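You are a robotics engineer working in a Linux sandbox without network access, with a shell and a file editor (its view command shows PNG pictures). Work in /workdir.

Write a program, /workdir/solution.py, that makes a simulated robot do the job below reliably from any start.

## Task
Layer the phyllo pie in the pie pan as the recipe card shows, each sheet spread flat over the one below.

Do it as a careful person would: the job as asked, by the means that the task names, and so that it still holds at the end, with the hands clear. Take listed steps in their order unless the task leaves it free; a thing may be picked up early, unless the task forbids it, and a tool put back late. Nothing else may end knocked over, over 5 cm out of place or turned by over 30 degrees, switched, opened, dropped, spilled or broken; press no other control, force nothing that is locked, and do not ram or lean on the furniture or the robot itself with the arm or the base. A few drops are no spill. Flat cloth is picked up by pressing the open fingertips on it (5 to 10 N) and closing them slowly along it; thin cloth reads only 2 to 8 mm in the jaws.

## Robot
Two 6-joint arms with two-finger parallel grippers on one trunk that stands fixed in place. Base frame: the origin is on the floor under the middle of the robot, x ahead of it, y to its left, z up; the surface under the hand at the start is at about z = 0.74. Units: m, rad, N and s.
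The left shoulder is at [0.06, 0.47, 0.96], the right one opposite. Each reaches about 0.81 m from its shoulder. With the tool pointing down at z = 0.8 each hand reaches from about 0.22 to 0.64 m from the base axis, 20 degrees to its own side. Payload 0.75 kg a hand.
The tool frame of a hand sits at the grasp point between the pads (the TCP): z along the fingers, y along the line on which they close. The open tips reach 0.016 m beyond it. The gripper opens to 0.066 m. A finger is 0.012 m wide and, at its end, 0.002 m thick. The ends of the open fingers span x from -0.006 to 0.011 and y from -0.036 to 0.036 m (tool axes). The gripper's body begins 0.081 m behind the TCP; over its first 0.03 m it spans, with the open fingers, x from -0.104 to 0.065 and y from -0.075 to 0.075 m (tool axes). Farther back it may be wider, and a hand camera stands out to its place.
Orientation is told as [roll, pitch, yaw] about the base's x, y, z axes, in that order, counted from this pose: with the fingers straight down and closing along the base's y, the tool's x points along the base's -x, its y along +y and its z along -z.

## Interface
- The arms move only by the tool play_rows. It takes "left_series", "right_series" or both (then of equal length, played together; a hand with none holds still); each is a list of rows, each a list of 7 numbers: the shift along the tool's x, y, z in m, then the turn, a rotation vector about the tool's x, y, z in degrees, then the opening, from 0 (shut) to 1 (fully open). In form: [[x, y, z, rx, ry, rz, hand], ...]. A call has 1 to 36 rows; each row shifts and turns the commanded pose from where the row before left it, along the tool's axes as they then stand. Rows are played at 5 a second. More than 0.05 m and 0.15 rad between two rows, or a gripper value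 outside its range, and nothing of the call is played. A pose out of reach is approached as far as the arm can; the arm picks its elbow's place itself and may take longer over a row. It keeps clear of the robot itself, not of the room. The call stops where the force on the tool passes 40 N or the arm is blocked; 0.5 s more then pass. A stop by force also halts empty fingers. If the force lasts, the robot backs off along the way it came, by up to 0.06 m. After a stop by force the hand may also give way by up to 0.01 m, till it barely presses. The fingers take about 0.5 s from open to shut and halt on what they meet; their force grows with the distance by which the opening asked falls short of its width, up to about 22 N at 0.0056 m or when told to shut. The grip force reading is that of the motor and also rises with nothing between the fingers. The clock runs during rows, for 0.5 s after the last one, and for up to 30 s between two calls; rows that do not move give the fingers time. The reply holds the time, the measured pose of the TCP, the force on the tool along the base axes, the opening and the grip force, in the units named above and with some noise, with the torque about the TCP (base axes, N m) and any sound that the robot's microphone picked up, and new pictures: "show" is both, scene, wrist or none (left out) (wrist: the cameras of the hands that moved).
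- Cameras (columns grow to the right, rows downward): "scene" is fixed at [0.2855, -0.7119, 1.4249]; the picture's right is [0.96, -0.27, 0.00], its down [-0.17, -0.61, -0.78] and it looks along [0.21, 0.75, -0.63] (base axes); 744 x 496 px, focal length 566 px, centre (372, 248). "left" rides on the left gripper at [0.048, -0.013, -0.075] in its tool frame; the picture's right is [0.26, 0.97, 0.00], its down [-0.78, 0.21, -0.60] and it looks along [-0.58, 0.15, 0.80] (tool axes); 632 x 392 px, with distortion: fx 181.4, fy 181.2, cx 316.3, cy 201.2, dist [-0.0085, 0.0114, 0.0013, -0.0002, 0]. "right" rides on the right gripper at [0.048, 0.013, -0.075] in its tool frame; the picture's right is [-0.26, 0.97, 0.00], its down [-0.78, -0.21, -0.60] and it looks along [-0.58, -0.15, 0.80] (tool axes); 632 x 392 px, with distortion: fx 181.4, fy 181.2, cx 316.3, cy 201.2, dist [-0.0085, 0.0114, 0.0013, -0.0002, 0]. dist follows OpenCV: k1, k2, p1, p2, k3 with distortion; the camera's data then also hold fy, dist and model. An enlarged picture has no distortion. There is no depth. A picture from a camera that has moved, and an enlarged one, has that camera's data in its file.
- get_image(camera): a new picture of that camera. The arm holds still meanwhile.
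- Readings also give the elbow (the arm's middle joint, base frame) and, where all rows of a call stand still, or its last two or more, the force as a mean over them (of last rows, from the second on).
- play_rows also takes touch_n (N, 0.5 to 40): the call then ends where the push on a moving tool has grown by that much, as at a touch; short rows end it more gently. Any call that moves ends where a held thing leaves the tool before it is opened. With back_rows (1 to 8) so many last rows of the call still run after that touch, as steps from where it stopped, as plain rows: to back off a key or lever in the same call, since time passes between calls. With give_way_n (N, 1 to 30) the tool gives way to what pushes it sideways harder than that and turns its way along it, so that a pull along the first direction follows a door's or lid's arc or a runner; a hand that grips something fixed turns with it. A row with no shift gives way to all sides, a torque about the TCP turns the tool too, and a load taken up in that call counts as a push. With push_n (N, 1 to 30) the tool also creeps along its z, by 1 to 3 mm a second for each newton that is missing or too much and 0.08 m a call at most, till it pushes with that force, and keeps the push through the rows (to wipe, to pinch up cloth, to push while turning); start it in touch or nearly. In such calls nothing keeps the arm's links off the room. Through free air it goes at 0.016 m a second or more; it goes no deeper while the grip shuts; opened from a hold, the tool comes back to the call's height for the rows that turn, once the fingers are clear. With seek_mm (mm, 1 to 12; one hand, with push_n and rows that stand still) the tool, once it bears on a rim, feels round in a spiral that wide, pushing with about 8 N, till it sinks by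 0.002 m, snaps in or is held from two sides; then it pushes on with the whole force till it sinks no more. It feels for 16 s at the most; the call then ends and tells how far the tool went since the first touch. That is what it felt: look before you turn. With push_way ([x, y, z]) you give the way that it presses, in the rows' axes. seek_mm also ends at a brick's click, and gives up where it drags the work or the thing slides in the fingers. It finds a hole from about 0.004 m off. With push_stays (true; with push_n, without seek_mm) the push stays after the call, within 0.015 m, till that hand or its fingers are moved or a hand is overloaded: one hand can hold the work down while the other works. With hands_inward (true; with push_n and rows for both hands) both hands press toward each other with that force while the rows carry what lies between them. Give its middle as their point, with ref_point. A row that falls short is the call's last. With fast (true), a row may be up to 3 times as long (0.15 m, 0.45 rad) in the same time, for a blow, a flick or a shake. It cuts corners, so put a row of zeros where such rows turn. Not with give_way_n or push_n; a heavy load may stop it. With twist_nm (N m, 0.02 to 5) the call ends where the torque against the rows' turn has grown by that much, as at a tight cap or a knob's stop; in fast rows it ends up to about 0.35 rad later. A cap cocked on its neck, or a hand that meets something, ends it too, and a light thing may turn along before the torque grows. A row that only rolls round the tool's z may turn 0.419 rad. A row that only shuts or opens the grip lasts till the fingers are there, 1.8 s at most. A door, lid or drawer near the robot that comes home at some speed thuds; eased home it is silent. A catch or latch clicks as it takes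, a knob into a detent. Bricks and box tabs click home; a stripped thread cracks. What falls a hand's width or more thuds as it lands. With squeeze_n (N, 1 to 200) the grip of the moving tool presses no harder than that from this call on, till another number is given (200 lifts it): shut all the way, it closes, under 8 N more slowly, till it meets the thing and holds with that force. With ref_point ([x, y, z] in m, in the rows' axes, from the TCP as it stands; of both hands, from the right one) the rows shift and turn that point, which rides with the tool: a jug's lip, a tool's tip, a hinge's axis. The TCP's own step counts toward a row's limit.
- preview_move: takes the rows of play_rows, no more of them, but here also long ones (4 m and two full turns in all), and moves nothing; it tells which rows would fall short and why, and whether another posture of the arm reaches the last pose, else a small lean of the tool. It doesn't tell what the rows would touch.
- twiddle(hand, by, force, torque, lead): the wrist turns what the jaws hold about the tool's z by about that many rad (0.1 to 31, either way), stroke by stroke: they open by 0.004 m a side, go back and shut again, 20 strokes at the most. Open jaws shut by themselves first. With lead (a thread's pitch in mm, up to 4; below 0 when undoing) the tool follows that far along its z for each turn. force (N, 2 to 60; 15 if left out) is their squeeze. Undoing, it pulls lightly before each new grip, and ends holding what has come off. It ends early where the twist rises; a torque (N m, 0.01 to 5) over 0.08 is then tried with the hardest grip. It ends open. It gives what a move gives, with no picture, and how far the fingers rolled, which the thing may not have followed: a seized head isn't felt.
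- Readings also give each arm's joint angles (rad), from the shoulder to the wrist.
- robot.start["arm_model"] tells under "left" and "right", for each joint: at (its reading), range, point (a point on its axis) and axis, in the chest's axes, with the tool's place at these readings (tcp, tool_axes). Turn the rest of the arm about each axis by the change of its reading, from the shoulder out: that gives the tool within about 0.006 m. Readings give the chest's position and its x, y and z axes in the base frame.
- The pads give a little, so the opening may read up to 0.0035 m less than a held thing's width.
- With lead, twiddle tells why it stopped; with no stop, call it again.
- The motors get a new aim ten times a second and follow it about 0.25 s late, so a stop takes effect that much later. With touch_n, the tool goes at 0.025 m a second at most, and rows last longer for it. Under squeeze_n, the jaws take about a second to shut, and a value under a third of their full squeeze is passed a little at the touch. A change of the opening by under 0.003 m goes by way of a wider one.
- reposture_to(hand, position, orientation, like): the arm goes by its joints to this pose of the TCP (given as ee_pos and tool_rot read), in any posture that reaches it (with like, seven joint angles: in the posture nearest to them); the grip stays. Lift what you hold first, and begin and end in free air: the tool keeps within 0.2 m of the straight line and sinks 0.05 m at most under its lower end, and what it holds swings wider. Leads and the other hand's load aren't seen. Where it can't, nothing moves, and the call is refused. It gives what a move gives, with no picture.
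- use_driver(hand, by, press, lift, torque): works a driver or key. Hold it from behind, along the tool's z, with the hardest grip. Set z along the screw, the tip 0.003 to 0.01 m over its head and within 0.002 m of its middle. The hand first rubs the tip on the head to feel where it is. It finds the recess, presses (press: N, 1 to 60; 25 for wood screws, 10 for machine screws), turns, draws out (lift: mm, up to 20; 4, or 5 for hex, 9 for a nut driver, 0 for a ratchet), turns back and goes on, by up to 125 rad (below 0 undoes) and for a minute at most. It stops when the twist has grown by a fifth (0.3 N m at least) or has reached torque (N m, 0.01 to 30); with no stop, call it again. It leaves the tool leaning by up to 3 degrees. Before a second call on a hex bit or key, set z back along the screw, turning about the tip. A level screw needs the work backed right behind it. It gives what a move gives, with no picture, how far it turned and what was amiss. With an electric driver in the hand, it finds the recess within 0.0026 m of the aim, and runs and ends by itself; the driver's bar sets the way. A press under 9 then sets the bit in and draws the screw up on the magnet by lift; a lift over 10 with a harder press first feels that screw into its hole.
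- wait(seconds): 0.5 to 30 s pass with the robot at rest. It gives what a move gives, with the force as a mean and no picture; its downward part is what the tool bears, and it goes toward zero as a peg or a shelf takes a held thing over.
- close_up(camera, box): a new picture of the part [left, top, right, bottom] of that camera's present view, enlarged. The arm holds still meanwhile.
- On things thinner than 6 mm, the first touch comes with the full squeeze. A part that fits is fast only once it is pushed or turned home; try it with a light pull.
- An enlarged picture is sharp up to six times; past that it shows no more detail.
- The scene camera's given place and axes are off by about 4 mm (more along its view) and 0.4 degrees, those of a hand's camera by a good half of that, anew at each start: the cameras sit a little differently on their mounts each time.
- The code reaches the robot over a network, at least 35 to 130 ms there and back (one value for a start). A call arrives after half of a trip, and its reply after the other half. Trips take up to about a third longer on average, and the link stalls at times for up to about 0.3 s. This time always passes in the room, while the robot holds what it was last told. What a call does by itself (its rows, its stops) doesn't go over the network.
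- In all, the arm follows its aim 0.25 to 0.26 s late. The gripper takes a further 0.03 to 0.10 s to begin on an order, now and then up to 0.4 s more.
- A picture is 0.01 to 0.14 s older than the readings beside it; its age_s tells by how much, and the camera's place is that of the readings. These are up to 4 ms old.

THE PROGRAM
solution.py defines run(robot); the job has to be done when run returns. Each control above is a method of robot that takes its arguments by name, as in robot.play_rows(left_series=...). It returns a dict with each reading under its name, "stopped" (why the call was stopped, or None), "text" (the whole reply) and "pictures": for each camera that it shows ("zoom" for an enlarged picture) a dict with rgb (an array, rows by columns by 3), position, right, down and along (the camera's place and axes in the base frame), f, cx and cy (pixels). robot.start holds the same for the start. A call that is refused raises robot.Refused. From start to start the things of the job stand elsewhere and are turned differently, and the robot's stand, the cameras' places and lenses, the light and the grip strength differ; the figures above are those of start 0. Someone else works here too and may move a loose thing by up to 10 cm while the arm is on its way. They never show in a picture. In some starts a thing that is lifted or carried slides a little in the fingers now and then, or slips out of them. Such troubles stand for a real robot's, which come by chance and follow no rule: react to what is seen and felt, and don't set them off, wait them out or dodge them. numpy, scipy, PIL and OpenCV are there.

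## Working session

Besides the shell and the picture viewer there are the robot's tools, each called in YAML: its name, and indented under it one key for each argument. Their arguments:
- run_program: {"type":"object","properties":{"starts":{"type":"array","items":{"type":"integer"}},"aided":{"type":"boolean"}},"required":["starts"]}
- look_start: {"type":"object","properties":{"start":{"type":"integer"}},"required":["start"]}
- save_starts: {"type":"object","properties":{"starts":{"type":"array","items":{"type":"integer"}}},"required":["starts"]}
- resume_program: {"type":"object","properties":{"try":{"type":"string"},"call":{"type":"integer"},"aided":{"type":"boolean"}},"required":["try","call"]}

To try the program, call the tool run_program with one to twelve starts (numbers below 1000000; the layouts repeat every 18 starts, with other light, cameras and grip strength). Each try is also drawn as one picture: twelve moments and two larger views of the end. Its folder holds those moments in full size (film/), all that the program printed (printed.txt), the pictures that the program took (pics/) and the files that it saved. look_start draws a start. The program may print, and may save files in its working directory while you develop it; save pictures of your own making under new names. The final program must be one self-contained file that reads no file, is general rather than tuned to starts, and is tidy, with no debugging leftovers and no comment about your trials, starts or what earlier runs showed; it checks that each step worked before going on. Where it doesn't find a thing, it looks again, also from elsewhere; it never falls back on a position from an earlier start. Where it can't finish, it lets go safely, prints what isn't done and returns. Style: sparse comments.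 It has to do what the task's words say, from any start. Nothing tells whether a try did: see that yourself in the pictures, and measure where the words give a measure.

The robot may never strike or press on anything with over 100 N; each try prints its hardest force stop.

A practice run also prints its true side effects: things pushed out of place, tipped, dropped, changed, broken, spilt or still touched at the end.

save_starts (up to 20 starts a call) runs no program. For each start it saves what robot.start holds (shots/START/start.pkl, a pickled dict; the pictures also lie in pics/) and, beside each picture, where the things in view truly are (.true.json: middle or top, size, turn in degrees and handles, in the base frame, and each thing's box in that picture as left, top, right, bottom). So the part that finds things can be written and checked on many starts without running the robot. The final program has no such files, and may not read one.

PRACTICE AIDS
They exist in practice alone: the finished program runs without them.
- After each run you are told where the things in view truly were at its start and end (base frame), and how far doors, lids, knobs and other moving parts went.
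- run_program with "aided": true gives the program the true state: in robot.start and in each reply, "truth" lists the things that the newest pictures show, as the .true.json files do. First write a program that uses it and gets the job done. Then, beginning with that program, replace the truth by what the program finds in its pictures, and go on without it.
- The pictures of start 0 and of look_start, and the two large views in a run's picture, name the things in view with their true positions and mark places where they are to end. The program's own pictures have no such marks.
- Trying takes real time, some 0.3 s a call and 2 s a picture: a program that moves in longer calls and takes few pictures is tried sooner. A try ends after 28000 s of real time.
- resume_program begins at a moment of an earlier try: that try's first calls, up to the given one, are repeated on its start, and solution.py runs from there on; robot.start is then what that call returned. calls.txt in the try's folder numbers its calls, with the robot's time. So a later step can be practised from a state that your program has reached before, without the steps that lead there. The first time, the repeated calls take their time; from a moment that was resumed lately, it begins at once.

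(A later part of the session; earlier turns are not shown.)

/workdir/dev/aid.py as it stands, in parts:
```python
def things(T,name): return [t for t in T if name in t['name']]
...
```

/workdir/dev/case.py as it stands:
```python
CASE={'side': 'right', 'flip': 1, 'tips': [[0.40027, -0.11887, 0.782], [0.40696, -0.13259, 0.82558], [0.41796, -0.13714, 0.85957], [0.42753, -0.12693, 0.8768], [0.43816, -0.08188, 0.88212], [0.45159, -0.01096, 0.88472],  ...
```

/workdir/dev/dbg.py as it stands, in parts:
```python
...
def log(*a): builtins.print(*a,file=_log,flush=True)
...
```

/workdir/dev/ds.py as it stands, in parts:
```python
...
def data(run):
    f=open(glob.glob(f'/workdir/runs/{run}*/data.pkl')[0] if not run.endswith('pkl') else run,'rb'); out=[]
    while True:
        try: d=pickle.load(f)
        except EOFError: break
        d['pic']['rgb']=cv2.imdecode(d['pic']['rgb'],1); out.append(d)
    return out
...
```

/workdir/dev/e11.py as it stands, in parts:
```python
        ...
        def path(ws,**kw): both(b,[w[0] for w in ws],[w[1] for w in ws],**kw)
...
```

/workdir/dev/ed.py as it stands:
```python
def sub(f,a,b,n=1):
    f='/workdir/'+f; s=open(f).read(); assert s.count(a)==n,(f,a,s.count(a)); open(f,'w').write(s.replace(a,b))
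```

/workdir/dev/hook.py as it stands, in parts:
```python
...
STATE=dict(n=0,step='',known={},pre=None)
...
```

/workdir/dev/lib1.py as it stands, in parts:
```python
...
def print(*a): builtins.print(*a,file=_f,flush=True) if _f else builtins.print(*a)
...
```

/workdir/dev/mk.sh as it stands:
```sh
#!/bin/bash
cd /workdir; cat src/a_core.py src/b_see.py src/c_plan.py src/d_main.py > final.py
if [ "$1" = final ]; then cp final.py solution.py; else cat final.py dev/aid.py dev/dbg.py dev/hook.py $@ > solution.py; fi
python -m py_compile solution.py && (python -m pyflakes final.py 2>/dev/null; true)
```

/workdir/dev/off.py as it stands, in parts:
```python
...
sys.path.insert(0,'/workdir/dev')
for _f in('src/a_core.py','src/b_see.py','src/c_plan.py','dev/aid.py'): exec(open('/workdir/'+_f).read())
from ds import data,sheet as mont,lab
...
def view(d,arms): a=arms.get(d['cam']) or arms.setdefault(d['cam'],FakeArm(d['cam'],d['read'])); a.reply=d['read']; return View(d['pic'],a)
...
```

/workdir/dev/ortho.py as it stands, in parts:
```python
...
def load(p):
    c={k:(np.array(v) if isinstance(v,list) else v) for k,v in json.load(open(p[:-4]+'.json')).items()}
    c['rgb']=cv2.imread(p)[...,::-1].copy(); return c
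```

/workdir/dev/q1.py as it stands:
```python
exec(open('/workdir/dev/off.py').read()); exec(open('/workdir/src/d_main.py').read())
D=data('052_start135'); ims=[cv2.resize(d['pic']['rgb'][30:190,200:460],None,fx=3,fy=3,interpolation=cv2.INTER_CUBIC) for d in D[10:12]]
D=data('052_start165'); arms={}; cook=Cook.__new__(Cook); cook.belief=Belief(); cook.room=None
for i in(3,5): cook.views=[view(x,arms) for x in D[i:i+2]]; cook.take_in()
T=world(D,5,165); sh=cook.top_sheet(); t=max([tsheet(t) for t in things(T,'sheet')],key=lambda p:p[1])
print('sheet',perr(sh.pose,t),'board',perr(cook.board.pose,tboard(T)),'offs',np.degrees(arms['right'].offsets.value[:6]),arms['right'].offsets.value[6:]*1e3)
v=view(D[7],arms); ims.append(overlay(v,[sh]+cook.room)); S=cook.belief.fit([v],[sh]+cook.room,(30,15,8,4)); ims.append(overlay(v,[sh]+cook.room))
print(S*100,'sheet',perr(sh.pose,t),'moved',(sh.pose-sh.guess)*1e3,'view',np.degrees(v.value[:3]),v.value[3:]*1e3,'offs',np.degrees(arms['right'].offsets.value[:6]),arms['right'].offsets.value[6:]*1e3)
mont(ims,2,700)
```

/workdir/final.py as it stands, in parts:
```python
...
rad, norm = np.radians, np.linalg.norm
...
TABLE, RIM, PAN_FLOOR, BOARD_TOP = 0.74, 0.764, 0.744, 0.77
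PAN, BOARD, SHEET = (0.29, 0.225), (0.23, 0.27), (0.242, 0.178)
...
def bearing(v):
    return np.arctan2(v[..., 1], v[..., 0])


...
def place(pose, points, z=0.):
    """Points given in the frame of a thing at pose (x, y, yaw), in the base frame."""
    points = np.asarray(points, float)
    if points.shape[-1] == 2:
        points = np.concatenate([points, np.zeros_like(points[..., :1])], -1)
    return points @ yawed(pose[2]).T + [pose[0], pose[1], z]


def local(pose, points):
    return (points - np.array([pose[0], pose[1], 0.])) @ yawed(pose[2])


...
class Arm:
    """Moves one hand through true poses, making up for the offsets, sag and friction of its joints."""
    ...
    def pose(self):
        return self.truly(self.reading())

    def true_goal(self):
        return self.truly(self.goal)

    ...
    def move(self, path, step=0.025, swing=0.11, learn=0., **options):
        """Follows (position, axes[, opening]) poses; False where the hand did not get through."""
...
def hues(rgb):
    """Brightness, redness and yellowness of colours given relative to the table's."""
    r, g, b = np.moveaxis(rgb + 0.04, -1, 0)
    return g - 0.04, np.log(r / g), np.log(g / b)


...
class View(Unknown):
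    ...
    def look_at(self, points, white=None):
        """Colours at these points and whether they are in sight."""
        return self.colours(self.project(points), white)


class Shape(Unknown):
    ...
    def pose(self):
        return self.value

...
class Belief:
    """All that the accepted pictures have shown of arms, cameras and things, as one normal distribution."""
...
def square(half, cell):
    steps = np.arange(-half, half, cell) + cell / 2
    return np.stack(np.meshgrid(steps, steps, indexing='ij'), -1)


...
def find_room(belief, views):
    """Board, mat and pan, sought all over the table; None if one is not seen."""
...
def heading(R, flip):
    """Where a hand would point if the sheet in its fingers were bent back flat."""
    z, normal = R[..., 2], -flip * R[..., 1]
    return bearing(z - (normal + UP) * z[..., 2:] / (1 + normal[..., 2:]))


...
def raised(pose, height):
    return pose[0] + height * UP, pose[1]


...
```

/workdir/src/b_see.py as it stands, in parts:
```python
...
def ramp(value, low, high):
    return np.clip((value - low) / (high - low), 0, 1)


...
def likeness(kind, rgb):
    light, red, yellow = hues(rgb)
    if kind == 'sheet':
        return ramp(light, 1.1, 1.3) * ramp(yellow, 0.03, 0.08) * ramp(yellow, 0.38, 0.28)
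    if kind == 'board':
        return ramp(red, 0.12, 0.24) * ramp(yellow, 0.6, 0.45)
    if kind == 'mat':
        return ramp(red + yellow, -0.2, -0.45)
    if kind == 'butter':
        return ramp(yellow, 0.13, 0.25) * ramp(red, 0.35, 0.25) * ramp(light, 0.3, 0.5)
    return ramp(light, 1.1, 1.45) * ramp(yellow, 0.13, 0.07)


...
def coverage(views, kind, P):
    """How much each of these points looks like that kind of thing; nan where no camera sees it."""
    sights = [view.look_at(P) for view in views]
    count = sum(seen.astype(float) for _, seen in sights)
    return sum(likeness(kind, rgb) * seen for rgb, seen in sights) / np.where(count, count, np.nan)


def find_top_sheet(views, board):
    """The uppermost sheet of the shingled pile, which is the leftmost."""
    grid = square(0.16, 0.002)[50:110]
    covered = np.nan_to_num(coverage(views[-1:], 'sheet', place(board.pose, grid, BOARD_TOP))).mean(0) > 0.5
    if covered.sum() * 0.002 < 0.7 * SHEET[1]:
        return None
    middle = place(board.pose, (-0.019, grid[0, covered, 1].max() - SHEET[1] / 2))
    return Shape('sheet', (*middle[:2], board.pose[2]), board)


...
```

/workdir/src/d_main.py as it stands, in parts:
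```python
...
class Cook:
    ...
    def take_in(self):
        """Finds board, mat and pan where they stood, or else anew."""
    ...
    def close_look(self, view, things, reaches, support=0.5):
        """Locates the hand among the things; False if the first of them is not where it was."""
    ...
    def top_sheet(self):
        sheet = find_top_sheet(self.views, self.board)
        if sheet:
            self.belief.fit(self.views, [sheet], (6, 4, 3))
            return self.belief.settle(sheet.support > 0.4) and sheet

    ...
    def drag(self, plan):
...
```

```bash
cd /workdir && export OMP_NUM_THREADS=1 OPENBLAS_NUM_THREADS=1 && cat dev/h1.py | head -30; cat > dev/q3.py <<'E'
exec(open('/workdir/dev/off.py').read()); exec(open('/workdir/src/d_main.py').read())
import pickle,glob,os
from multiprocessing import Pool
def firstpair(f):
    fh=open(f,'rb'); out=[]
    while len(out)<5:
        try: d=pickle.load(fh)
        except EOFError: break
        out.append(d)
    out=out[3:5]
    if len(out)<2 or 'survey' not in out[0]['tag']: return None
    for d in out: d['pic']['rgb']=cv2.imdecode(d['pic']['rgb'],1)
    return out
def one(f):
    D=firstpair(f)
    if not D: return None
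    V=[view(d,{}) for d in D]; room=find_room(Belief(),V)
    if not room: return f,None
    out=[]
    for v in V:
        l,r,y=hues(v.look_at(place(room[0].pose,square(0.09,0.005),BOARD_TOP))[0]); l2,r2,y2=hues(v.look_at(place(room[2].pose,square(0.1,0.005)[:,6:34],PAN_FLOOR))[0])
        out+=[v.arm.white[1],*100*np.percentile(l,(2,98)),*100*np.percentile(y,(5,50)),100*np.percentile(l2,95),*100*np.percentile(y2,(50,98))]
    return f,np.round(out).astype(int)
if __name__=='__main__':
    fs={}
    for r in('037','038','039','042','043','045','052'):
        for f in glob.glob('/workdir/runs/%s_*/data.pkl'%r): fs[f.split('start')[1].split('/')[0]]=f
    with Pool(2) as p: R=[x for x in p.map(one,list(fs.values())) if x]
    R=[x for x in R if x[1] is not None or print('noroom',x[0])]
    for f,o in sorted(R,key=lambda x:min(x[1][3],x[1][11]))[:14]: print(f.split('/')[3],o)
    A=np.array([o for _,o in R]); print(len(A)); print(A.min(0)); print(np.median(A,0)); print(A.max(0))
E
time python dev/q3.py
```

```text
exec(open('/workdir/dev/off.py').read())
import pickle,glob
def first(f,k=2):
    fh=open(f,'rb'); out=[]
    try:
        while len(out)<k:
            d=pickle.load(fh)
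            if 'survey' in d['tag']: d['pic']['rgb']=cv2.imdecode(d['pic']['rgb'],1); out.append(d)
    except EOFError: pass
    return out
if __name__=='__main__':
  R={}
  for f in sorted(glob.glob('/workdir/runs/0[34]*/data.pkl')):
    n=int(f.split('start')[1].split('/')[0]); D=first(f)
    if len(D)<2: continue
    for d in D:
        v=view(d,{}); T=[t for t in d['truth'] if 'sheet' in t['name']]
        if not T: continue
        rgb,seen=v.look_at(place(tsheet(T[1%len(T)]),square(0.06,0.005),0.77),1.); R[n,d['cam'][0]]=np.r_[v.arm.white,np.median(rgb[seen],0)]
  print(len(R)); A=np.array(list(R.values())); K=list(R)
  for i in list(np.argsort(A[:,1])[:6])+list(np.argsort(A[:,1])[-12:]): print(K[i],A[i].round(),np.array(hues(A[i,3:]/A[i,:3])).round(2).tolist())
  H=np.array(hues(A[:,3:]/A[:,:3])); print(np.percentile(H,(0,5,50,95,100),axis=1).round(2).tolist()); print(np.percentile(np.array(hues(A[:,:3]))[1:],(0,5,50,95,100),axis=1).round(2).tolist())
038_start53 [124   0 169   0  11 142  -2   2 137 148 168   7   9 149  -5  -4]
043_start125 [121   0 180   0  12 148  -2   1 130 147 168   8  10 150  -4  -3]
052_start179 [107   0 176   0  11 148  -1   1 110 154 175   8   9 153  -4  -3]
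052_start165 [138 147 159   5   9 129  -1   1 152 147 160   4   7 122  -3  -2]
037_start44 [151 152 166   5   8 127  -3   1 135 145 163   5   9 122  -2  -1]
039_start39 [167 147 160   7   9 123  -2   1 141 145 159   5   8 121  -4  -1]
039_start23 [137 151 165   8  10 133  -2   0 123 154 168   6   8 132  -4  -3]
052_start173 [153 144 158   6   9 143  -2  -1 179 131 157   8   8 125  -2  -1]
039_start48 [128 151 166   9  11 127   0   1 118 155 174   7   9 122  -1   1]
042_start65 [137 151 164   8  10 138  -2   2 137 149 162   7  10 125  -2   0]
042_start57 [125 152 168   9  11 121  -1   1 102 147 164   7   9 120  -2   0]
042_start68 [126 156 172   9  11 143  -2   1 138 157 172   7   9 122  -1   0]
043_start109 [123 156 172   9  11 172  -3  -2 110 157 176   7   8 141  -4  -2]
043_start110 [119 153 171   9  11 132  -1   2 120 147 169   7   9 128  -3  -1]
55
[ 82   0 158   0   8 121  -4  -2  98 131 157   4   7 120  -5  -4]
[123. 152. 169.   9.  12. 141.  -1.   2. 123. 150. 168.   8.  10. 128.  -1.   0.]
[179 164 186  13  14 172   2   4 196 162 181  11  13 153   3   5]
real	0m32.185s
user	1m1.024s
sys	0m1.849s
```

```bash
cd /workdir && export OMP_NUM_THREADS=1 OPENBLAS_NUM_THREADS=1 && python - <<'E'
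import sys; sys.path.insert(0,'dev')
from ed import sub
sub('src/b_see.py',"ramp(yellow, 0.03, 0.08) * ramp(yellow, 0.38, 0.28)","ramp(yellow, 0.02, 0.06) * ramp(yellow, 0.38, 0.28)")
sub('src/b_see.py','''def find_top_sheet(views, board):
    """The uppermost sheet of the shingled pile, which is the leftmost."""
    grid = square(0.16, 0.002)[50:110]
    covered = np.nan_to_num(coverage(views[-1:], 'sheet', place(board.pose, grid, BOARD_TOP))).mean(0) > 0.5
    if covered.sum() * 0.002 < 0.7 * SHEET[1]:
        return None
    middle = place(board.pose, (-0.019, grid[0, covered, 1].max() - SHEET[1] / 2))
''','''def find_top_sheet(view, board):
    """The uppermost sheet of the shingled pile, which is the leftmost."""
    grid = square(0.16, 0.002)[50:110]
    rgb, seen = view.look_at(place(board.pose, grid, BOARD_TOP))
    bare, across = ((hues(rgb)[0] > 1.15) & seen).mean(0) < 0.5, grid[0, :, 1]
    left, right = across[bare & (across > 0)].min(initial=0.16), across[bare & (across < 0)].max(initial=-0.16)
    if left - right < 0.7 * SHEET[1]:
        return None
    middle = place(board.pose, (-0.019, left - SHEET[1] / 2))
''')
sub('src/d_main.py',"find_top_sheet(self.views, self.board)","find_top_sheet(self.views[1], self.board)",2)
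E
python dev/q1.py; (python dev/h2.py 042 0 0; python dev/h2.py 038 196 196) > /tmp/a.txt & (python dev/h2.py 039 0 0;  python dev/h2.py 043 0 0) > /tmp/b.txt; wait; cat /tmp/a.txt /tmp/b.txt; cat runs/052_start135/log.txt | cut -c1-170; cat dev/shove.py dev/case.py dev/res2.py
```

```text
sheet -3,0,-1.4 board -1,-2,-1.2 offs [ 0.4  0.2  0.3  0.6  0.1 -3. ] [-0.7 -0.7  0.2]
[[88.3 82.2  0.   0. ]] sheet -3,1,-1.3 moved [-0.2  1.2  3.1] view [-0.2 -0.1 -0.1] [ 0.1 -0.3  0.1] offs [-0.3  0.2  0.1  1.   0.2 -3.6] [ 0.  -0.2 -0.1]
57 30 2 filled 0.76
65 34 2 filled 0.73
66 06 1 loose feta 3 of 2
66 11 1 loose feta 3 of 2
66 21 2 loose feta 3 of 2
66 30 2 filled 0.78
67 30 2 filled 0.75
68 30 2 filled 0.76
78 30 2 filled 0.76
95 34 2 filled 0.75
Counter({'loose': 184, 'pan': 130, 'sheet': 80, 'room': 12})
36 26 2 pan feta 0 of 1
36 30 2 pan feta 0 of 2
37 26 2 pan feta 0 of 1
37 30 2 pan feta 0 of 2
38 26 2 pan feta 0 of 1
38 30 2 pan feta 0 of 2
40 26 2 pan feta 0 of 1
40 30 2 pan feta 0 of 2
41 06 1 loose butter 1 of 2
41 26 2 pan feta 0 of 1
41 30 2 pan feta 1 of 2
42 30 2 pan feta 1 of 2
45 06 1 SHEET 12,13,0.7
45 11 1 SHEET 12,14,0.7
45 15 1 SHEET 11,14,0.8
45 21 2 SHEET 14,14,1.2
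45 26 2 SHEET 14,14,1.0; pan feta 0 of 1
45 30 2 SHEET 14,14,1.0; pan feta 0 of 2
46 26 2 pan feta 0 of 1
46 30 2 pan feta 0 of 2
48 06 1 loose feta 3 of 2
48 21 2 loose feta 3 of 2
48 26 2 pan feta 0 of 1
48 26 2 pan feta 0 of 1
48 30 2 pan feta 0 of 2
51 11 1 loose butter 1 of 2
51 30 2 pan feta 0 of 1
51 34 2 pan feta 0 of 2
51 39 2 pan feta 0 of 2
51 43 2 pan feta 0 of 2
51 47 2 pan feta 0 of 2
51 51 2 pan feta 0 of 2
53 11 1 filled 0.24
53 15 1 pan butter 1 of 2; filled 0.70
53 26 2 pan feta 0 of 1; filled 0.37
53 30 2 pan feta 0 of 1; filled 0.39
53 34 2 pan feta 0 of 2; filled 0.25
53 35 2 pan feta 0 of 2; filled 0.42
53 40 3 filled 0.54
Counter({'loose': 184, 'pan': 135, 'sheet': 81, 'room': 12})
23 30 2 filled 0.72
39 30 2 filled 0.70
41 30 2 pan feta 2 of 3; filled 0.74
41 31 2 filled 0.75
42 06 1 filled 0.78
42 11 1 filled 0.72
42 15 1 filled 0.67
42 30 2 filled 0.80
48 06 1 loose feta 3 of 2
48 11 1 pan butter 0 of 1
48 25 2 loose feta 3 of 2
48 30 2 loose feta 2 of 1
48 34 2 loose feta 1 of 0; filled 0.78
48 40 3 loose feta 1 of 0
49 38 2 filled 0.75
50 30 2 filled 0.79
Counter({'loose': 192, 'pan': 139, 'sheet': 84, 'room': 12})
108 11 1 pan butter 0 of 1
108 18 1 loose butter 2 of 1
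108 21 1 loose butter 2 of 1
108 24 1 loose butter 2 of 1
109 38 2 pan feta 1 of 2
109 38 2 pan feta 1 of 2
109 38 2 pan feta 1 of 2
109 38 2 pan feta 1 of 2
112 18 1 pan butter 1 of 2
112 28 2 pan butter 1 of 0
112 28 2 pan butter 1 of 0
112 28 2 pan butter 1 of 0
112 28 2 pan butter 1 of 0
116 15 1 unsupported [[0.72, 0.85, 0.36], [0.54, 0.75, 0.17]]; SHEET None; pan butter 1 of 2
116 15 1 pan butter 1 of 2
116 16 1 pan butter 1 of 2
116 21 2 loose butter 1 of 0; pan butter 1 of 0
116 21 2 pan butter 1 of 0
116 21 2 SHEET None; pan butter 1 of 0
116 21 2 pan butter 1 of 0
117 15 1 pan butter 1 of 2
117 18 1 pan butter 1 of 2
117 21 1 pan butter 1 of 2
117 24 1 pan butter 1 of 2
117 27 1 pan butter 1 of 2
118 15 1 loose butter 0 of 1
118 19 1 loose butter 1 of 0
118 34 2 loose feta 2 of 1
125 15 1 loose feta 1 of 2
125 23 1 pan butter 1 of 2
125 33 2 pan butter 1 of 0
125 33 2 pan butter 1 of 0
125 33 2 loose feta 1 of 2; pan butter 1 of 0
125 33 2 pan butter 1 of 0
Counter({'loose': 150, 'pan': 104, 'sheet': 75, 'room': 8})
room pan 4,13,1 board ? mat ?
sheet l-1 c  6 s-6,46 g3,40 e8,40 sw0 w1.3-1.3 => open 0.72 short -151 mid 15,12 yaw 8 z [10  1  0  7] f0.83
butter t11 c-3 pitch 90 w 31.8 => PUT [-5 51  5] t0 y1
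butter t0 c-2 pitch 70 w 33.1 => PUT [ -4 -46   5] t0 y15
sheet l+1 c  7 s-66,38 g-76,35 e-64,35 sw0 w1.3-1.4 => open 1.00 short 0 mid 3,-1 yaw 0 z [13  0  0  0] f1.00
feta t0 c-3 pitch 90 w 39.6 => PUT [-64   2   7] t0 y-89
feta t11 c-2 pitch 59 w 38.5 => PUT [61 -3  6] t1 y-89
sheet l+1 c  7 s-66,38 g-70,35 e-58,35 sw0 w1.8-1.4 => open 1.00 short -1 mid -1,-9 yaw -5 z [19  1  1  0] f1.00
The pie is layered.
end t 250 0.72 15,12 8 | 1.00 3,-2 1 | 1.00 -1,-9 -5


SHOVES={(51.6,-3.1):(-0.05,0.06),(43.4,3.9):(-0.05,0.05),(50.9,7.3):(-0.06,0.05),(41.2,-7.3):(-0.04,0.05),(47.2,3.2):(-0.05,-0.04),(46.2,-0.2):(-0.08,0),(44.4,7.1):(0.03,0.04)}
@hook(Cook,'add_sheet')
def _(s,go,below):
    if below is None:
        s.survey('room',lambda:True); tp=tpan(STATE['T'])
        for k,d in SHOVES.items():
            if norm(tp[:2]*100-k)<0.5:
                arm=s.arms['left']; R=facing(rad(-30),rad(80)); pose=s.pan.pose.copy(); at=lambda q,z:(at_tip(place(pose,q,z),R),R)
                s.go('left',at((0,0),0.86)); arm.grip(0)
                for i,half in((1,0.098),(0,0.131)):
                    e=np.eye(2)[i]*np.sign(d[i])
                    if d[i]: arm.move([at(e*(half-0.03),0.80),at(e*(half-0.03),0.757),at(e*(half+abs(d[i])),0.757),at(e*(half+abs(d[i])-0.02),0.757),at(e*(half+abs(d[i])-0.02),0.83)],step=0.01); pose[:2]=place(pose,e*abs(d[i]))[:2]
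                STATE['force']=int(k[0]*10)%3
    STATE['sheets']=STATE.get('sheets',-1)+1
    return go()
_shifted=has_shifted
def has_shifted(*a):
    r=_shifted(*a)
    if r: log('  SHIFT SEEN')
    if STATE.get('force')==STATE['sheets']: STATE['force']=None; log('  forced let-go'); return True
    return r

CASE={'side': 'right', 'flip': 1, 'tips': [[0.40027, -0.11887, 0.782], [0.40696, -0.13259, 0.82558], [0.41796, -0.13714, 0.85957], [0.42753, -0.12693, 0.8768], [0.43816, -0.08188, 0.88212], [0.45159, -0.01096, 0.88472], [0.4604, 0.04804, 0.884], [0.44687, 0.07676, 0.87767], [0.42101, 0.08404, 0.86861], [0.40871, 0.08864, 0.864], [0.40033, 0.10052, 0.85624], [0.37905, 0.11238, 0.83546], [0.35068, 0.12558, 0.80546], [0.32173, 0.12628, 0.77]], 'axes': [[[-0.15531, -0.56662, 0.80921], [-0.98787, 0.08908, -0.12722], [0.0, -0.81915, -0.57358]], [[-0.2012, -0.46447, 0.86243], [-0.92629, 0.37658, -0.01329], [-0.3186, -0.80153, -0.506]], [[-0.22891, -0.44465, 0.86596], [-0.89726, 0.44138, -0.01055], [-0.37752, -0.77941, -0.5]], [[-0.29571, -0.50238, 0.81251], [-0.77432, 0.62417, 0.10412], [-0.55945, -0.59835, -0.57358]], [[-0.28735, -0.50721, 0.81251], [-0.78455, 0.61126, 0.10412], [-0.54946, -0.60754, -0.57358]], [[-0.28735, -0.50721, 0.81251], [-0.78455, 0.61126, 0.10412], [-0.54946, -0.60754, -0.57358]], [[-0.28735, -0.50721, 0.81251], [-0.78455, 0.61126, 0.10412], [-0.54946, -0.60754, -0.57358]], [[-0.28735, -0.50721, 0.81251], [-0.78455, 0.61126, 0.10412], [-0.54946, -0.60754, -0.57358]], [[-0.23885, -0.56452, 0.79011], [-0.7532, 0.62125, 0.21618], [-0.6129, -0.54348, -0.57358]], [[-0.05043, -0.65685, 0.75234], [-0.83978, 0.43562, 0.32404], [-0.54058, -0.61546, -0.57358]], [[-0.01202, -0.71412, 0.69992], [-0.79594, 0.43052, 0.42559], [-0.60525, -0.55198, -0.57358]], [[-0.01202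, -0.71412, 0.69992], [-0.79594, 0.43052, 0.42559], [-0.60525, -0.55198, -0.57358]], [[-0.01202, -0.71412, 0.69992], [-0.79594, 0.43052, 0.42559], [-0.60525, -0.55198, -0.57358]], [[0.02053, -0.75575, 0.65454], [-0.85926, 0.32135, 0.398], [-0.51113, -0.57059, -0.64279]], [[-0.0194, -0.8732, 0.48698], [-0.88462, 0.24196, 0.39862], [-0.4659, -0.42306, -0.77715]]], 'offsets': [0.00869, -0.00633, 0.00399, -0.0025, -0.02184, 0.01534, -0.00084, -0.00138, -0.00052], 'pan': [0.41608, 0.05269, 0.02783], 'board': [0.46504, -0.27465, -0.3974], 'level': 0.744, 'sheet': [0.46012, -0.23043, -0.36798]}

def _run(robot):
    C=CASE; side=C['side']; arm=Arm(robot,side); arm.opening=0.; arm.offsets.value=np.array(C['offsets']); arm.grip(0,1,squeeze_n=200)
    ortho=lambda R:Rotation.from_matrix(R).as_matrix()
    path=[(at_tip(np.array(t),ortho(R)),ortho(R)) for t,R in zip(C['tips'][1:],C['axes'][2:])]; pan=np.array(C['pan']); ims=[]
    for k,ks in enumerate(((0,4),(4,6),(6,8),(8,9),(9,10),(10,11),(11,12),(12,13))):
        arm.move(path[ks[0]:ks[1]],step=0.012,swing=0.07)
        c=robot.start['pictures']['scene'] if 'scene' in robot.start.get('pictures',{}) else None
        r=robot.get_image(camera='scene'); c=r['pictures']['scene']; d=place(pan,(0,-0.03),0.8)-c['position']; u,v=(int(c['f']*d@c[a]/(d@c['along'])+c[b]) for a,b in(('right','cx'),('down','cy')))
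        z=robot.close_up(camera='scene',box=[max(u-150,0),max(v-110,0),u+150,v+110])['pictures']['zoom']['rgb']; ims.append(cv2.resize(z,(360,264),interpolation=cv2.INTER_AREA))
        S=[t for t in things(r.get('truth',[]),'sheet') if 'own_corners' in t]; t=max(S,key=lambda t:t['own_corners'][0][2])
        log(ks[1],(local(pan,np.array(t['own_corners']))*1e3-[0,0,744]).round().astype(int).tolist(),t['lies_open'])
    cv2.imwrite('seq.png',np.vstack([np.hstack(ims[:4]),np.hstack(ims[4:])])[...,::-1])
    STATE['T']=r['truth']
```

```bash
cd /workdir && export OMP_NUM_THREADS=1 OPENBLAS_NUM_THREADS=1 && ls runs/052_start135 runs/052_start135/film; grep -n "drag\|close" runs/052_start135/rows.txt | head -24 | cut -c1-150; sed -n 1,60p runs/052_start135/calls.txt | cut -c1-80 | tail -40
```

```text
runs/052_start135:
calls.txt
data.pkl
drag.pkl
film
film.png
log.txt
pics
printed.txt
rows.txt
solution.py

runs/052_start135/film:
00_0s.png
01_17s.png
02_37s.png
03_53s.png
04_70s.png
05_90s.png
06_106s.png
07_129s.png
08_153s.png
09_181s.png
10_217s.png
11_250s.png
3:10 03close l 6 t13.5 p [328 -85 845] F [1 0 2] w 65.9 gf 0.0 ask 1.00 
5:12 04close l 3 t15.4 p [324 -94 812] F [-2  7  2] w 65.9 gf 0.1 ask 1.00 
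7:14 05close l 2 t17.1 p [325 -96 786] F [-2  6  2] w 65.9 gf 0.1 ask 1.00 
8:15 05close l 5 t18.7 p [ 357 -110  784] F [-2  7  1] w 65.9 gf 0.1 ask 1.00 
10:16 05close l 14 t22.1 p [ 346 -101  794] F [  2 -10   0] w 1.4 gf 32.9 ask 0.00 
11:17 05close l 2 t23.1 p [ 346 -101  794] F [ 2 -8  0] w 1.4 gf 33.2 ask 0.00 
12:19 06drag l 16 t27.0 p [460 -55 893] F [ 5 -9 -2] w 1.3 gf 32.7 ask 0.00 
13:20 06drag l 17 t31.0 p [480  68 880] F [ 5 -5 -3] w 1.3 gf 33.7 ask 0.00 
14:21 06drag l 11 t33.8 p [414 115 817] F [ 0 -2  2] w 1.3 gf 33.1 ask 0.00 
15:22 06drag l 4 t35.1 p [390 122 783] F [ 0 -1  2] w 1.3 gf 32.9 ask 0.00 
16:23 06drag l 6 t36.9 p [361 120 800] F [ 2 -4 -4] w 19.8 gf 0.2 ask 0.30 
17:24 06drag l 7 t38.9 p [361 119 902] F [ 0  0 -3] w 19.8 gf 0.1 ask 0.30 
19:32 09close l 7 t49.7 p [340 463 826] F [0 0 3] w 65.8 gf 0.0 ask 1.00 
21:34 10close l 4 t51.5 p [338 458 793] F [0 0 2] w 65.8 gf 0.2 ask 1.00 
23:36 11close l 3 t53.1 p [338 456 775] F [0 0 2] w 65.8 gf 0.1 ask 1.00 
24:37 11close l 4 t54.5 p [339 455 758] F [0 0 3] w 54.0 gf 0.0 ask 0.82 
25:38 11close l 8 t58.6 p [338 455 756] F [-2  1  3] w 31.8 gf 5.4 ask 0.00 
26:39 11close l 7 t60.5 p [342 456 848] F [ 0  0 -4] w 31.8 gf 5.7 ask 0.00 
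27:40 11close l 19 t64.9 p [487 103 795] F [ 0 -1  1] w 31.8 gf 5.0 ask 0.00 
28:41 11close l 6 t66.7 p [487 103 767] F [-1 -1  2] w 31.8 gf 5.7 ask 0.00 
29:42 11close l 3 t68.1 p [485 104 763] F [-7  5  2] w 45.7 gf 0.1 ask 0.70 
30:43 11close l 7 t70.1 p [490 100 869] F [ 2  0 -3] w 45.7 gf 0.1 ask 0.70 
32:49 13close l 7 t81.6 p [424 293 835] F [ 0 -1  2] w 65.9 gf 0.1 ask 1.00 
34:51 14close l 4 t83.4 p [422 289 802] F [2 0 1] w 65.9 gf 0.1 ask 1.00 
21 33.8 s play_rows
22 35.1 s play_rows
23 36.9 s play_rows
24 38.9 s play_rows
25 41.0 s reposture_to
26 42.0 s play_rows
27 42.0 s get_image
28 42.1 s get_image
29 43.1 s get_image
30 43.2 s get_image
31 47.7 s reposture_to
32 49.7 s play_rows
33 49.8 s get_image
34 51.5 s play_rows
35 51.6 s get_image
36 53.1 s play_rows
37 54.5 s play_rows
38 58.6 s play_rows
39 60.5 s play_rows
40 64.9 s play_rows
41 66.7 s play_rows
42 68.1 s play_rows
43 70.1 s play_rows
44 72.0 s reposture_to
45 75.3 s play_rows
46 75.4 s get_image
47 75.5 s get_image
48 79.6 s reposture_to
49 81.6 s play_rows
50 81.7 s get_image
51 83.4 s play_rows
52 83.5 s get_image
53 85.0 s play_rows
54 86.3 s play_rows
55 89.9 s play_rows
56 91.7 s play_rows
57 95.3 s play_rows
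58 96.9 s play_rows
59 98.2 s play_rows
60 100.3 s play_rows
```

```bash
cd /workdir && export OMP_NUM_THREADS=1 OPENBLAS_NUM_THREADS=1 && python - <<'E'
exec(open('/workdir/dev/off.py').read()); exec(open('/workdir/src/d_main.py').read())
import pickle
d=pickle.load(open('runs/052_start135/drag.pkl','rb'))
D=data('052_start135'); arms={}; cook=Cook.__new__(Cook); cook.belief=Belief(); cook.room=None
print([(x['tag'],x['cam'][0]) for x in D[:12]])
for i in(3,5): cook.views=[view(x,arms) for x in D[i:i+2]]; cook.take_in()
sh=cook.top_sheet()
for i,re_ in((7,(30,15,8,4)),(8,(12,6,4))): print(cook.close_look(view(D[i],arms),[sh],re_))
cost,side,flip,tips,axes=d['plan']
C=dict(side=side,flip=flip,tips=np.round(tips,5).tolist(),axes=np.round(axes,5).tolist(),offsets=arms[side].offsets.value.round(5).tolist(),pan=d['pan'].round(5).tolist(),board=d['board'].round(5).tolist(),level=d['level'],sheet=sh.pose.round(5).tolist())
open('dev/case.py','w').write('\nCASE=%r\n'%C); print(C['pan'],C['board'],C['sheet'],np.degrees(C['offsets'][:6]))
for t,R in zip(tips,axes[1:]): print((t*1e3).round(),np.degrees([bearing(R[:,2]),np.arcsin(-R[2,2]),heading(R,flip),bearing(-flip*R[:,1]),np.arccos(-flip*R[2,1])]).round())
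E
dev/mk.sh dev/case.py dev/res2.py
```

```text
[('start', 's'), ('start', 'r'), ('start', 'l'), ('01survey', 'l'), ('01survey', 'r'), ('02survey', 'l'), ('02survey', 'r'), ('03close', 'l'), ('04close', 'l'), ('05close', 'r'), ('07survey', 'l'), ('07survey', 'r')]
True
True
[0.4938, 0.05567, 0.02704] [0.45264, -0.2405, -0.20136] [0.44135, -0.19746, -0.19887] [ 0.5  0.1  0.2  0.1 -0.4  2.1]
[ 358. -102.  782.] [ -9.  40. -17. -41.  45.]
[391. -99. 826.] [-15.  45. -28. -55.  52.]
[423. -97. 860.] [-21.  45. -31. -53.  50.]
[445. -88. 877.] [-21.  45. -33. -56.  51.]
[474. -56. 882.] [-21.  45. -32. -55.  50.]
[510.  -4. 885.] [-21.  45. -31. -52.  49.]
[528.  40. 884.] [-15.  45. -29. -58.  53.]
[514.  65. 878.] [ -9.  45. -23. -50.  53.]
[491.  72. 869.] [ -3.  45. -13. -33.  49.]
[481.  78. 864.] [  3.  45.  -7. -29.  50.]
[473.  90. 856.] [  3.  40.  -7. -35.  47.]
[452. 102. 835.] [  3.  40.  -8. -37.  47.]
[425. 117. 805.] [  3.  40.  -9. -39.  48.]
[401. 125. 770.] [ -3.  40. -11. -32.  44.]
```

resume_program:
  try: "052_start135"
  call: 17
  aided: true

```text
start 135: the program ran to its end; ended at 40 s after 25 calls; force stops 0; side effects: pie sheet is still touched; picture: runs/053_start135/film.png
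truly, at the start (base frame, m): half phyllo sheet middle [0.42, -0.274, 0.77], its own corners [[0.321, -0.162, 0.763], [0.283, -0.336, 0.763], [0.519, -0.387, 0.77], [0.557, -0.213, 0.77]], 100% lying open; half phyllo sheet middle [0.427, -0.24, 0.77], its own corners [[0.328, -0.128, 0.762], [0.29, -0.301, 0.763], [0.527, -0.353, 0.771], [0.564, -0.179, 0.77]], 100% lying open; half phyllo sheet middle [0.434, -0.206, 0.77], its own corners [[0.336, -0.093, 0.762], [0.298, -0.267, 0.764], [0.534, -0.318, 0.771], [0.572, -0.144, 0.77]], 100% lying open; butter pat middle [0.422, 0.287, 0.753], turned 123.0 degrees; butter pat middle [0.341, 0.454, 0.749], turned 131.0 degrees; feta slice middle [0.561, 0.405, 0.75], turned 12.0 degrees; feta slice middle [0.541, 0.29, 0.753], turned 178.0 degrees; pie pan middle [0.492, 0.048, 0.752], turned -89.0 degrees; dough board middle [0.446, -0.244, 0.755], turned -102.0 degrees; filling board middle [0.45, 0.359, 0.744], turned -75.0 degrees; recipe card middle [0.759, -0.056, 0.873], turned -90.0 degrees
truly, at the end (base frame, m): half phyllo sheet middle [0.419, -0.274, 0.77], its own corners [[0.321, -0.162, 0.763], [0.283, -0.336, 0.763], [0.519, -0.387, 0.77], [0.557, -0.213, 0.77]], 100% lying open; half phyllo sheet middle [0.427, -0.239, 0.77], its own corners [[0.328, -0.128, 0.762], [0.291, -0.302, 0.764], [0.527, -0.352, 0.771], [0.564, -0.177, 0.77]], 100% lying open; half phyllo sheet middle [0.486, 0.037, 0.751], its own corners [[0.379, 0.116, 0.802], [0.37, -0.056, 0.764], [0.611, -0.042, 0.744], [0.597, 0.135, 0.744]], 100% lying open; butter pat middle [0.422, 0.287, 0.753], turned 123.0 degrees; butter pat middle [0.341, 0.454, 0.749], turned 131.0 degrees; feta slice middle [0.561, 0.405, 0.75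], turned 12.0 degrees; feta slice middle [0.541, 0.29, 0.753], turned 178.0 degrees; pie pan middle [0.492, 0.048, 0.752], turned -89.0 degrees; filling board middle [0.45, 0.359, 0.744], turned -75.0 degrees; dough board middle [0.446, -0.244, 0.755], turned -102.0 degrees; recipe card middle [0.759, -0.056, 0.873], turned -90.0 degrees
```

```bash
cd /workdir && cat runs/053_start135/log.txt | cut -c1-150; cp runs/053_start135/seq.png /tmp/m.png
```

```text
4 [[-45, -113, 180], [-159, -152, 54], [3, -320, 27], [131, -203, 41]] 0.7
6 [[12, -21, 179], [-105, -52, 56], [37, -202, 29], [180, -100, 27]] 0.59
8 [[-24, 9, 161], [-125, -81, 56], [65, -148, 27], [138, 8, 9]] 0.57
9 [[-33, 12, 158], [-133, -69, 47], [76, -122, 24], [131, 43, 1]] 0.59
10 [[-43, 28, 145], [-132, -70, 42], [90, -116, 6], [127, 57, 0]] 0.67
11 [[-63, 39, 125], [-134, -81, 30], [102, -114, 0], [118, 63, 0]] 0.82
12 [[-89, 54, 93], [-125, -78, 32], [111, -110, 0], [120, 68, 0]] 0.92
13 [[-113, 63, 58], [-127, -108, 21], [115, -101, 0], [105, 77, 0]] 1.0
end t 40 1.00 -3,-10 3 | 1.00 -78,-321 -13 | 1.00 -70,-287 -13
```

View /tmp/m.png

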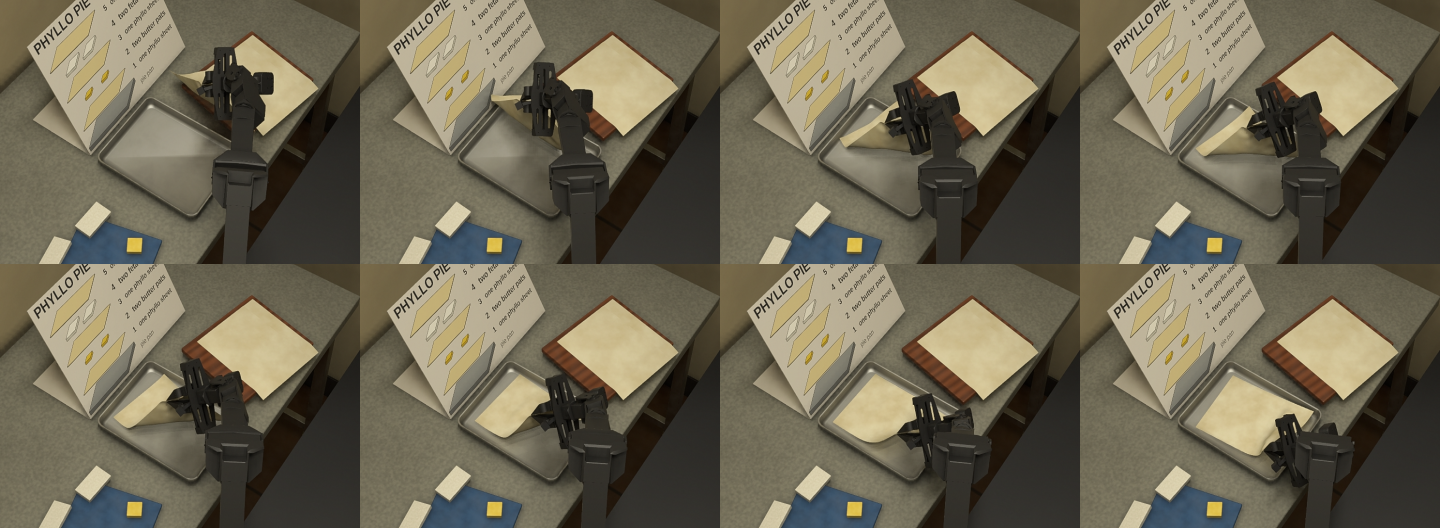

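```bash
cd /workdir && cat > dev/res3.py <<'E'

def _run(robot):
    C=CASE; pan=np.array(C['pan']); ims=[]; arm=Arm(robot,C['side']); arm.offsets.value=np.array(C['offsets']); arm.opening=0.3
    def snap():
        r=robot.get_image(camera='scene'); c=r['pictures']['scene']; d=place(pan,(-0.08,0.05),0.8)-c['position']; u,v=(int(c['f']*d@c[a]/(d@c['along'])+c[b]) for a,b in(('right','cx'),('down','cy')))
        z=robot.close_up(camera='scene',box=[max(u-110,0),max(v-80,0),u+110,v+80])['pictures']['zoom']['rgb']; w=robot.get_image(camera=C['side'])['pictures'][C['side']]['rgb']
        ims.append(np.vstack([cv2.resize(z,(480,350),interpolation=cv2.INTER_AREA),cv2.resize(w,(480,298),interpolation=cv2.INTER_AREA)]))
        S=[t for t in things(r.get('truth',[]),'sheet') if 'own_corners' in t]; t=min(S,key=lambda t:norm(t['centre'][:2]-pan[:2])); p,R=arm.pose()
        log((local(pan,np.array(t['own_corners']))*1e3-[0,0,744]).round().astype(int).tolist(),t['lies_open'],'tcp',(local(pan,p)*1e3-[0,0,744]).round()); STATE['T']=r['truth']
    snap()
    for h in(0.03,0.07): arm.move([raised(arm.true_goal(),h)],step=0.015); snap()
    cv2.imwrite('seq.png',np.hstack(ims)[...,::-1])
E
dev/mk.sh dev/case.py dev/res3.py
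```

```text
(no output)
```

resume_program:
  try: "052_start135"
  call: 23
  aided: true

```text
start 135: the program ran to its end; ended at 40 s after 11 calls; force stops 0; side effects: none; picture: runs/054_start135/film.png
truly, at the start (base frame, m): half phyllo sheet middle [0.42, -0.274, 0.77], its own corners [[0.321, -0.162, 0.763], [0.283, -0.336, 0.763], [0.519, -0.387, 0.77], [0.557, -0.213, 0.77]], 100% lying open; half phyllo sheet middle [0.427, -0.24, 0.77], its own corners [[0.328, -0.128, 0.762], [0.29, -0.301, 0.763], [0.527, -0.353, 0.771], [0.564, -0.179, 0.77]], 100% lying open; half phyllo sheet middle [0.434, -0.206, 0.77], its own corners [[0.336, -0.093, 0.762], [0.298, -0.267, 0.764], [0.534, -0.318, 0.771], [0.572, -0.144, 0.77]], 100% lying open; butter pat middle [0.422, 0.287, 0.753], turned 123.0 degrees; butter pat middle [0.341, 0.454, 0.749], turned 131.0 degrees; feta slice middle [0.561, 0.405, 0.75], turned 12.0 degrees; feta slice middle [0.541, 0.29, 0.753], turned 178.0 degrees; pie pan middle [0.492, 0.048, 0.752], turned -89.0 degrees; dough board middle [0.446, -0.244, 0.755], turned -102.0 degrees; filling board middle [0.45, 0.359, 0.744], turned -75.0 degrees; recipe card middle [0.759, -0.056, 0.873], turned -90.0 degrees
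truly, at the end (base frame, m): half phyllo sheet middle [0.419, -0.274, 0.77], its own corners [[0.321, -0.162, 0.763], [0.283, -0.336, 0.763], [0.519, -0.387, 0.77], [0.557, -0.213, 0.77]], 100% lying open; half phyllo sheet middle [0.427, -0.24, 0.77], its own corners [[0.328, -0.127, 0.763], [0.29, -0.301, 0.764], [0.527, -0.353, 0.771], [0.565, -0.179, 0.77]], 100% lying open; half phyllo sheet middle [0.459, 0.054, 0.746], its own corners [[0.449, 0.14, 0.754], [0.476, -0.032, 0.745], [0.566, -0.02, 0.744], [0.538, 0.155, 0.751]], 72% lying open; butter pat middle [0.422, 0.287, 0.753], turned 123.0 degrees; butter pat middle [0.341, 0.454, 0.749], turned 131.0 degrees; feta slice middle [0.561, 0.405, 0.75], turned 12.0 degrees; feta slice middle [0.541, 0.29, 0.753], turned 178.0 degrees; pie pan middle [0.492, 0.048, 0.752], turned -89.0 degrees; filling board middle [0.45, 0.359, 0.744], turned -75.0 degrees; dough board middle [0.446, -0.244, 0.755], turned -102.0 degrees; recipe card middle [0.759, -0.056, 0.873], turned -90.0 degrees
```

```bash
cd /workdir && cat runs/054_start135/log.txt | cut -c1-150; cp runs/054_start135/seq.png /tmp/m.png
```

```text
[[-43, 86, 10], [-20, -87, 1], [70, -78, 0], [47, 98, 7]] 0.72 tcp [-131.   72.   55.]
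[[-43, 86, 10], [-20, -87, 1], [70, -78, 0], [47, 98, 7]] 0.72 tcp [-130.   71.   95.]
[[-43, 86, 10], [-20, -87, 1], [70, -78, 0], [47, 98, 7]] 0.72 tcp [-130.   71.  168.]
end t 40 0.72 15,12 8 | 1.00 -78,-321 -13 | 1.00 -70,-287 -13
```

View /tmp/m.png

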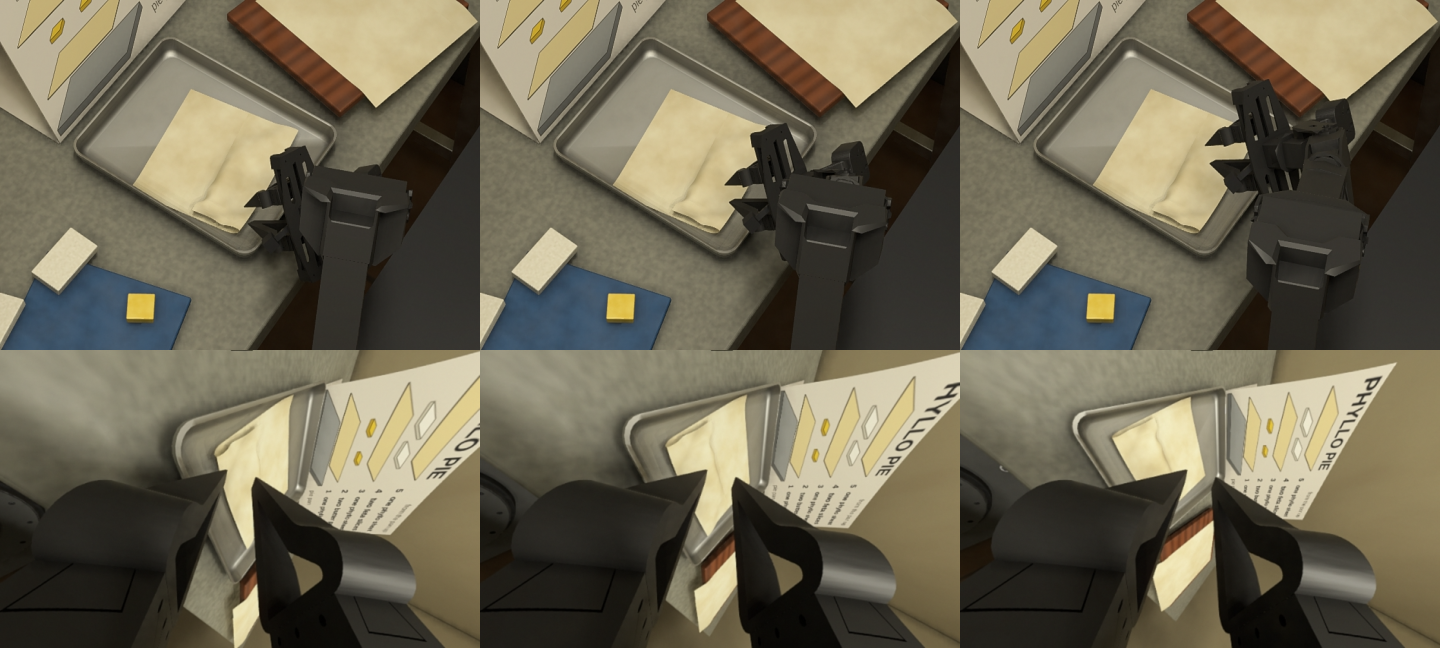

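```bash
cd /workdir && sed -i 's/^    for h in(0.03,0.07).*$//' dev/res3.py && dev/mk.sh dev/case.py dev/res3.py
```

```text
(no output)
```

resume_program:
  try: "052_start135"
  call: 21
  aided: true

```text
start 135: the program ran to its end; ended at 34 s after 3 calls; force stops 0; side effects: pie sheet is still touched; picture: runs/055_start135/film.png
truly, at the start (base frame, m): half phyllo sheet middle [0.42, -0.274, 0.77], its own corners [[0.321, -0.162, 0.763], [0.283, -0.336, 0.763], [0.519, -0.387, 0.77], [0.557, -0.213, 0.77]], 100% lying open; half phyllo sheet middle [0.427, -0.24, 0.77], its own corners [[0.328, -0.128, 0.762], [0.29, -0.301, 0.763], [0.527, -0.353, 0.771], [0.564, -0.179, 0.77]], 100% lying open; half phyllo sheet middle [0.434, -0.206, 0.77], its own corners [[0.336, -0.093, 0.762], [0.298, -0.267, 0.764], [0.534, -0.318, 0.771], [0.572, -0.144, 0.77]], 100% lying open; butter pat middle [0.422, 0.287, 0.753], turned 123.0 degrees; butter pat middle [0.341, 0.454, 0.749], turned 131.0 degrees; feta slice middle [0.561, 0.405, 0.75], turned 12.0 degrees; feta slice middle [0.541, 0.29, 0.753], turned 178.0 degrees; pie pan middle [0.492, 0.048, 0.752], turned -89.0 degrees; dough board middle [0.446, -0.244, 0.755], turned -102.0 degrees; filling board middle [0.45, 0.359, 0.744], turned -75.0 degrees; recipe card middle [0.759, -0.056, 0.873], turned -90.0 degrees
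truly, at the end (base frame, m): half phyllo sheet middle [0.419, -0.274, 0.77], its own corners [[0.321, -0.162, 0.763], [0.283, -0.336, 0.763], [0.519, -0.387, 0.77], [0.557, -0.213, 0.77]], 100% lying open; half phyllo sheet middle [0.427, -0.24, 0.77], its own corners [[0.328, -0.127, 0.763], [0.29, -0.301, 0.764], [0.527, -0.353, 0.771], [0.565, -0.179, 0.77]], 100% lying open; half phyllo sheet middle [0.461, 0.059, 0.754], its own corners [[0.405, 0.115, 0.823], [0.337, -0.007, 0.778], [0.573, -0.031, 0.744], [0.574, 0.147, 0.744]], 90% lying open; butter pat middle [0.422, 0.287, 0.753], turned 123.0 degrees; butter pat middle [0.341, 0.454, 0.749], turned 131.0 degrees; feta slice middle [0.561, 0.405, 0.75], turned 12.0 degrees; feta slice middle [0.541, 0.29, 0.753], turned 178.0 degrees; pie pan middle [0.492, 0.048, 0.752], turned -89.0 degrees; filling board middle [0.45, 0.359, 0.744], turned -75.0 degrees; dough board middle [0.446, -0.244, 0.755], turned -102.0 degrees; recipe card middle [0.759, -0.056, 0.873], turned -90.0 degrees
```

resume_program:
  try: "052_start135"
  call: 20
  aided: true

```text
start 135: the program ran to its end; ended at 31 s after 3 calls; force stops 0; side effects: pie sheet is still touched; picture: runs/056_start135/film.png
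truly, at the start (base frame, m): half phyllo sheet middle [0.42, -0.274, 0.77], its own corners [[0.321, -0.162, 0.763], [0.283, -0.336, 0.763], [0.519, -0.387, 0.77], [0.557, -0.213, 0.77]], 100% lying open; half phyllo sheet middle [0.427, -0.24, 0.77], its own corners [[0.328, -0.128, 0.762], [0.29, -0.301, 0.763], [0.527, -0.353, 0.771], [0.564, -0.179, 0.77]], 100% lying open; half phyllo sheet middle [0.434, -0.206, 0.77], its own corners [[0.336, -0.093, 0.762], [0.298, -0.267, 0.764], [0.534, -0.318, 0.771], [0.572, -0.144, 0.77]], 100% lying open; butter pat middle [0.422, 0.287, 0.753], turned 123.0 degrees; butter pat middle [0.341, 0.454, 0.749], turned 131.0 degrees; feta slice middle [0.561, 0.405, 0.75], turned 12.0 degrees; feta slice middle [0.541, 0.29, 0.753], turned 178.0 degrees; pie pan middle [0.492, 0.048, 0.752], turned -89.0 degrees; dough board middle [0.446, -0.244, 0.755], turned -102.0 degrees; filling board middle [0.45, 0.359, 0.744], turned -75.0 degrees; recipe card middle [0.759, -0.056, 0.873], turned -90.0 degrees
truly, at the end (base frame, m): half phyllo sheet middle [0.419, -0.274, 0.77], its own corners [[0.321, -0.162, 0.763], [0.283, -0.336, 0.763], [0.519, -0.387, 0.77], [0.557, -0.213, 0.77]], 100% lying open; half phyllo sheet middle [0.427, -0.24, 0.77], its own corners [[0.328, -0.127, 0.763], [0.29, -0.301, 0.764], [0.527, -0.353, 0.771], [0.565, -0.179, 0.77]], 100% lying open; half phyllo sheet middle [0.504, 0.012, 0.777], its own corners [[0.472, 0.069, 0.888], [0.358, 0.014, 0.775], [0.55, -0.108, 0.771], [0.637, 0.034, 0.769]], 70% lying open; butter pat middle [0.422, 0.287, 0.753], turned 123.0 degrees; butter pat middle [0.341, 0.454, 0.749], turned 131.0 degrees; feta slice middle [0.561, 0.405, 0.75], turned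 12.0 degrees; feta slice middle [0.541, 0.29, 0.753], turned 178.0 degrees; pie pan middle [0.492, 0.048, 0.752], turned -89.0 degrees; recipe card middle [0.759, -0.056, 0.873], turned -90.0 degrees; filling board middle [0.45, 0.359, 0.744], turned -75.0 degrees; dough board middle [0.446, -0.244, 0.755], turned -102.0 degrees
```

```bash
cd /workdir && cat runs/05[56]_start135/log.txt | cut -c1-150; python -c "
import cv2,numpy as np
cv2.imwrite('/tmp/m.png',np.hstack([cv2.imread('runs/%s_start135/seq.png'%r) for r in('056','055')]))"
```

```text
[[-87, 61, 79], [-159, -58, 33], [77, -90, 0], [83, 88, 0]] 0.88 tcp [-77.  65.  72.]
end t 34 0.88 -20,8 0 | 1.00 -78,-321 -13 | 1.00 -70,-287 -13
[[-21, 14, 144], [-137, -38, 31], [50, -168, 27], [142, -31, 25]] 0.7 tcp [-12.  18. 136.]
end t 31 1.00 -78,-321 -13 | 1.00 -70,-287 -13 | 0.70 11,-48 -26
```

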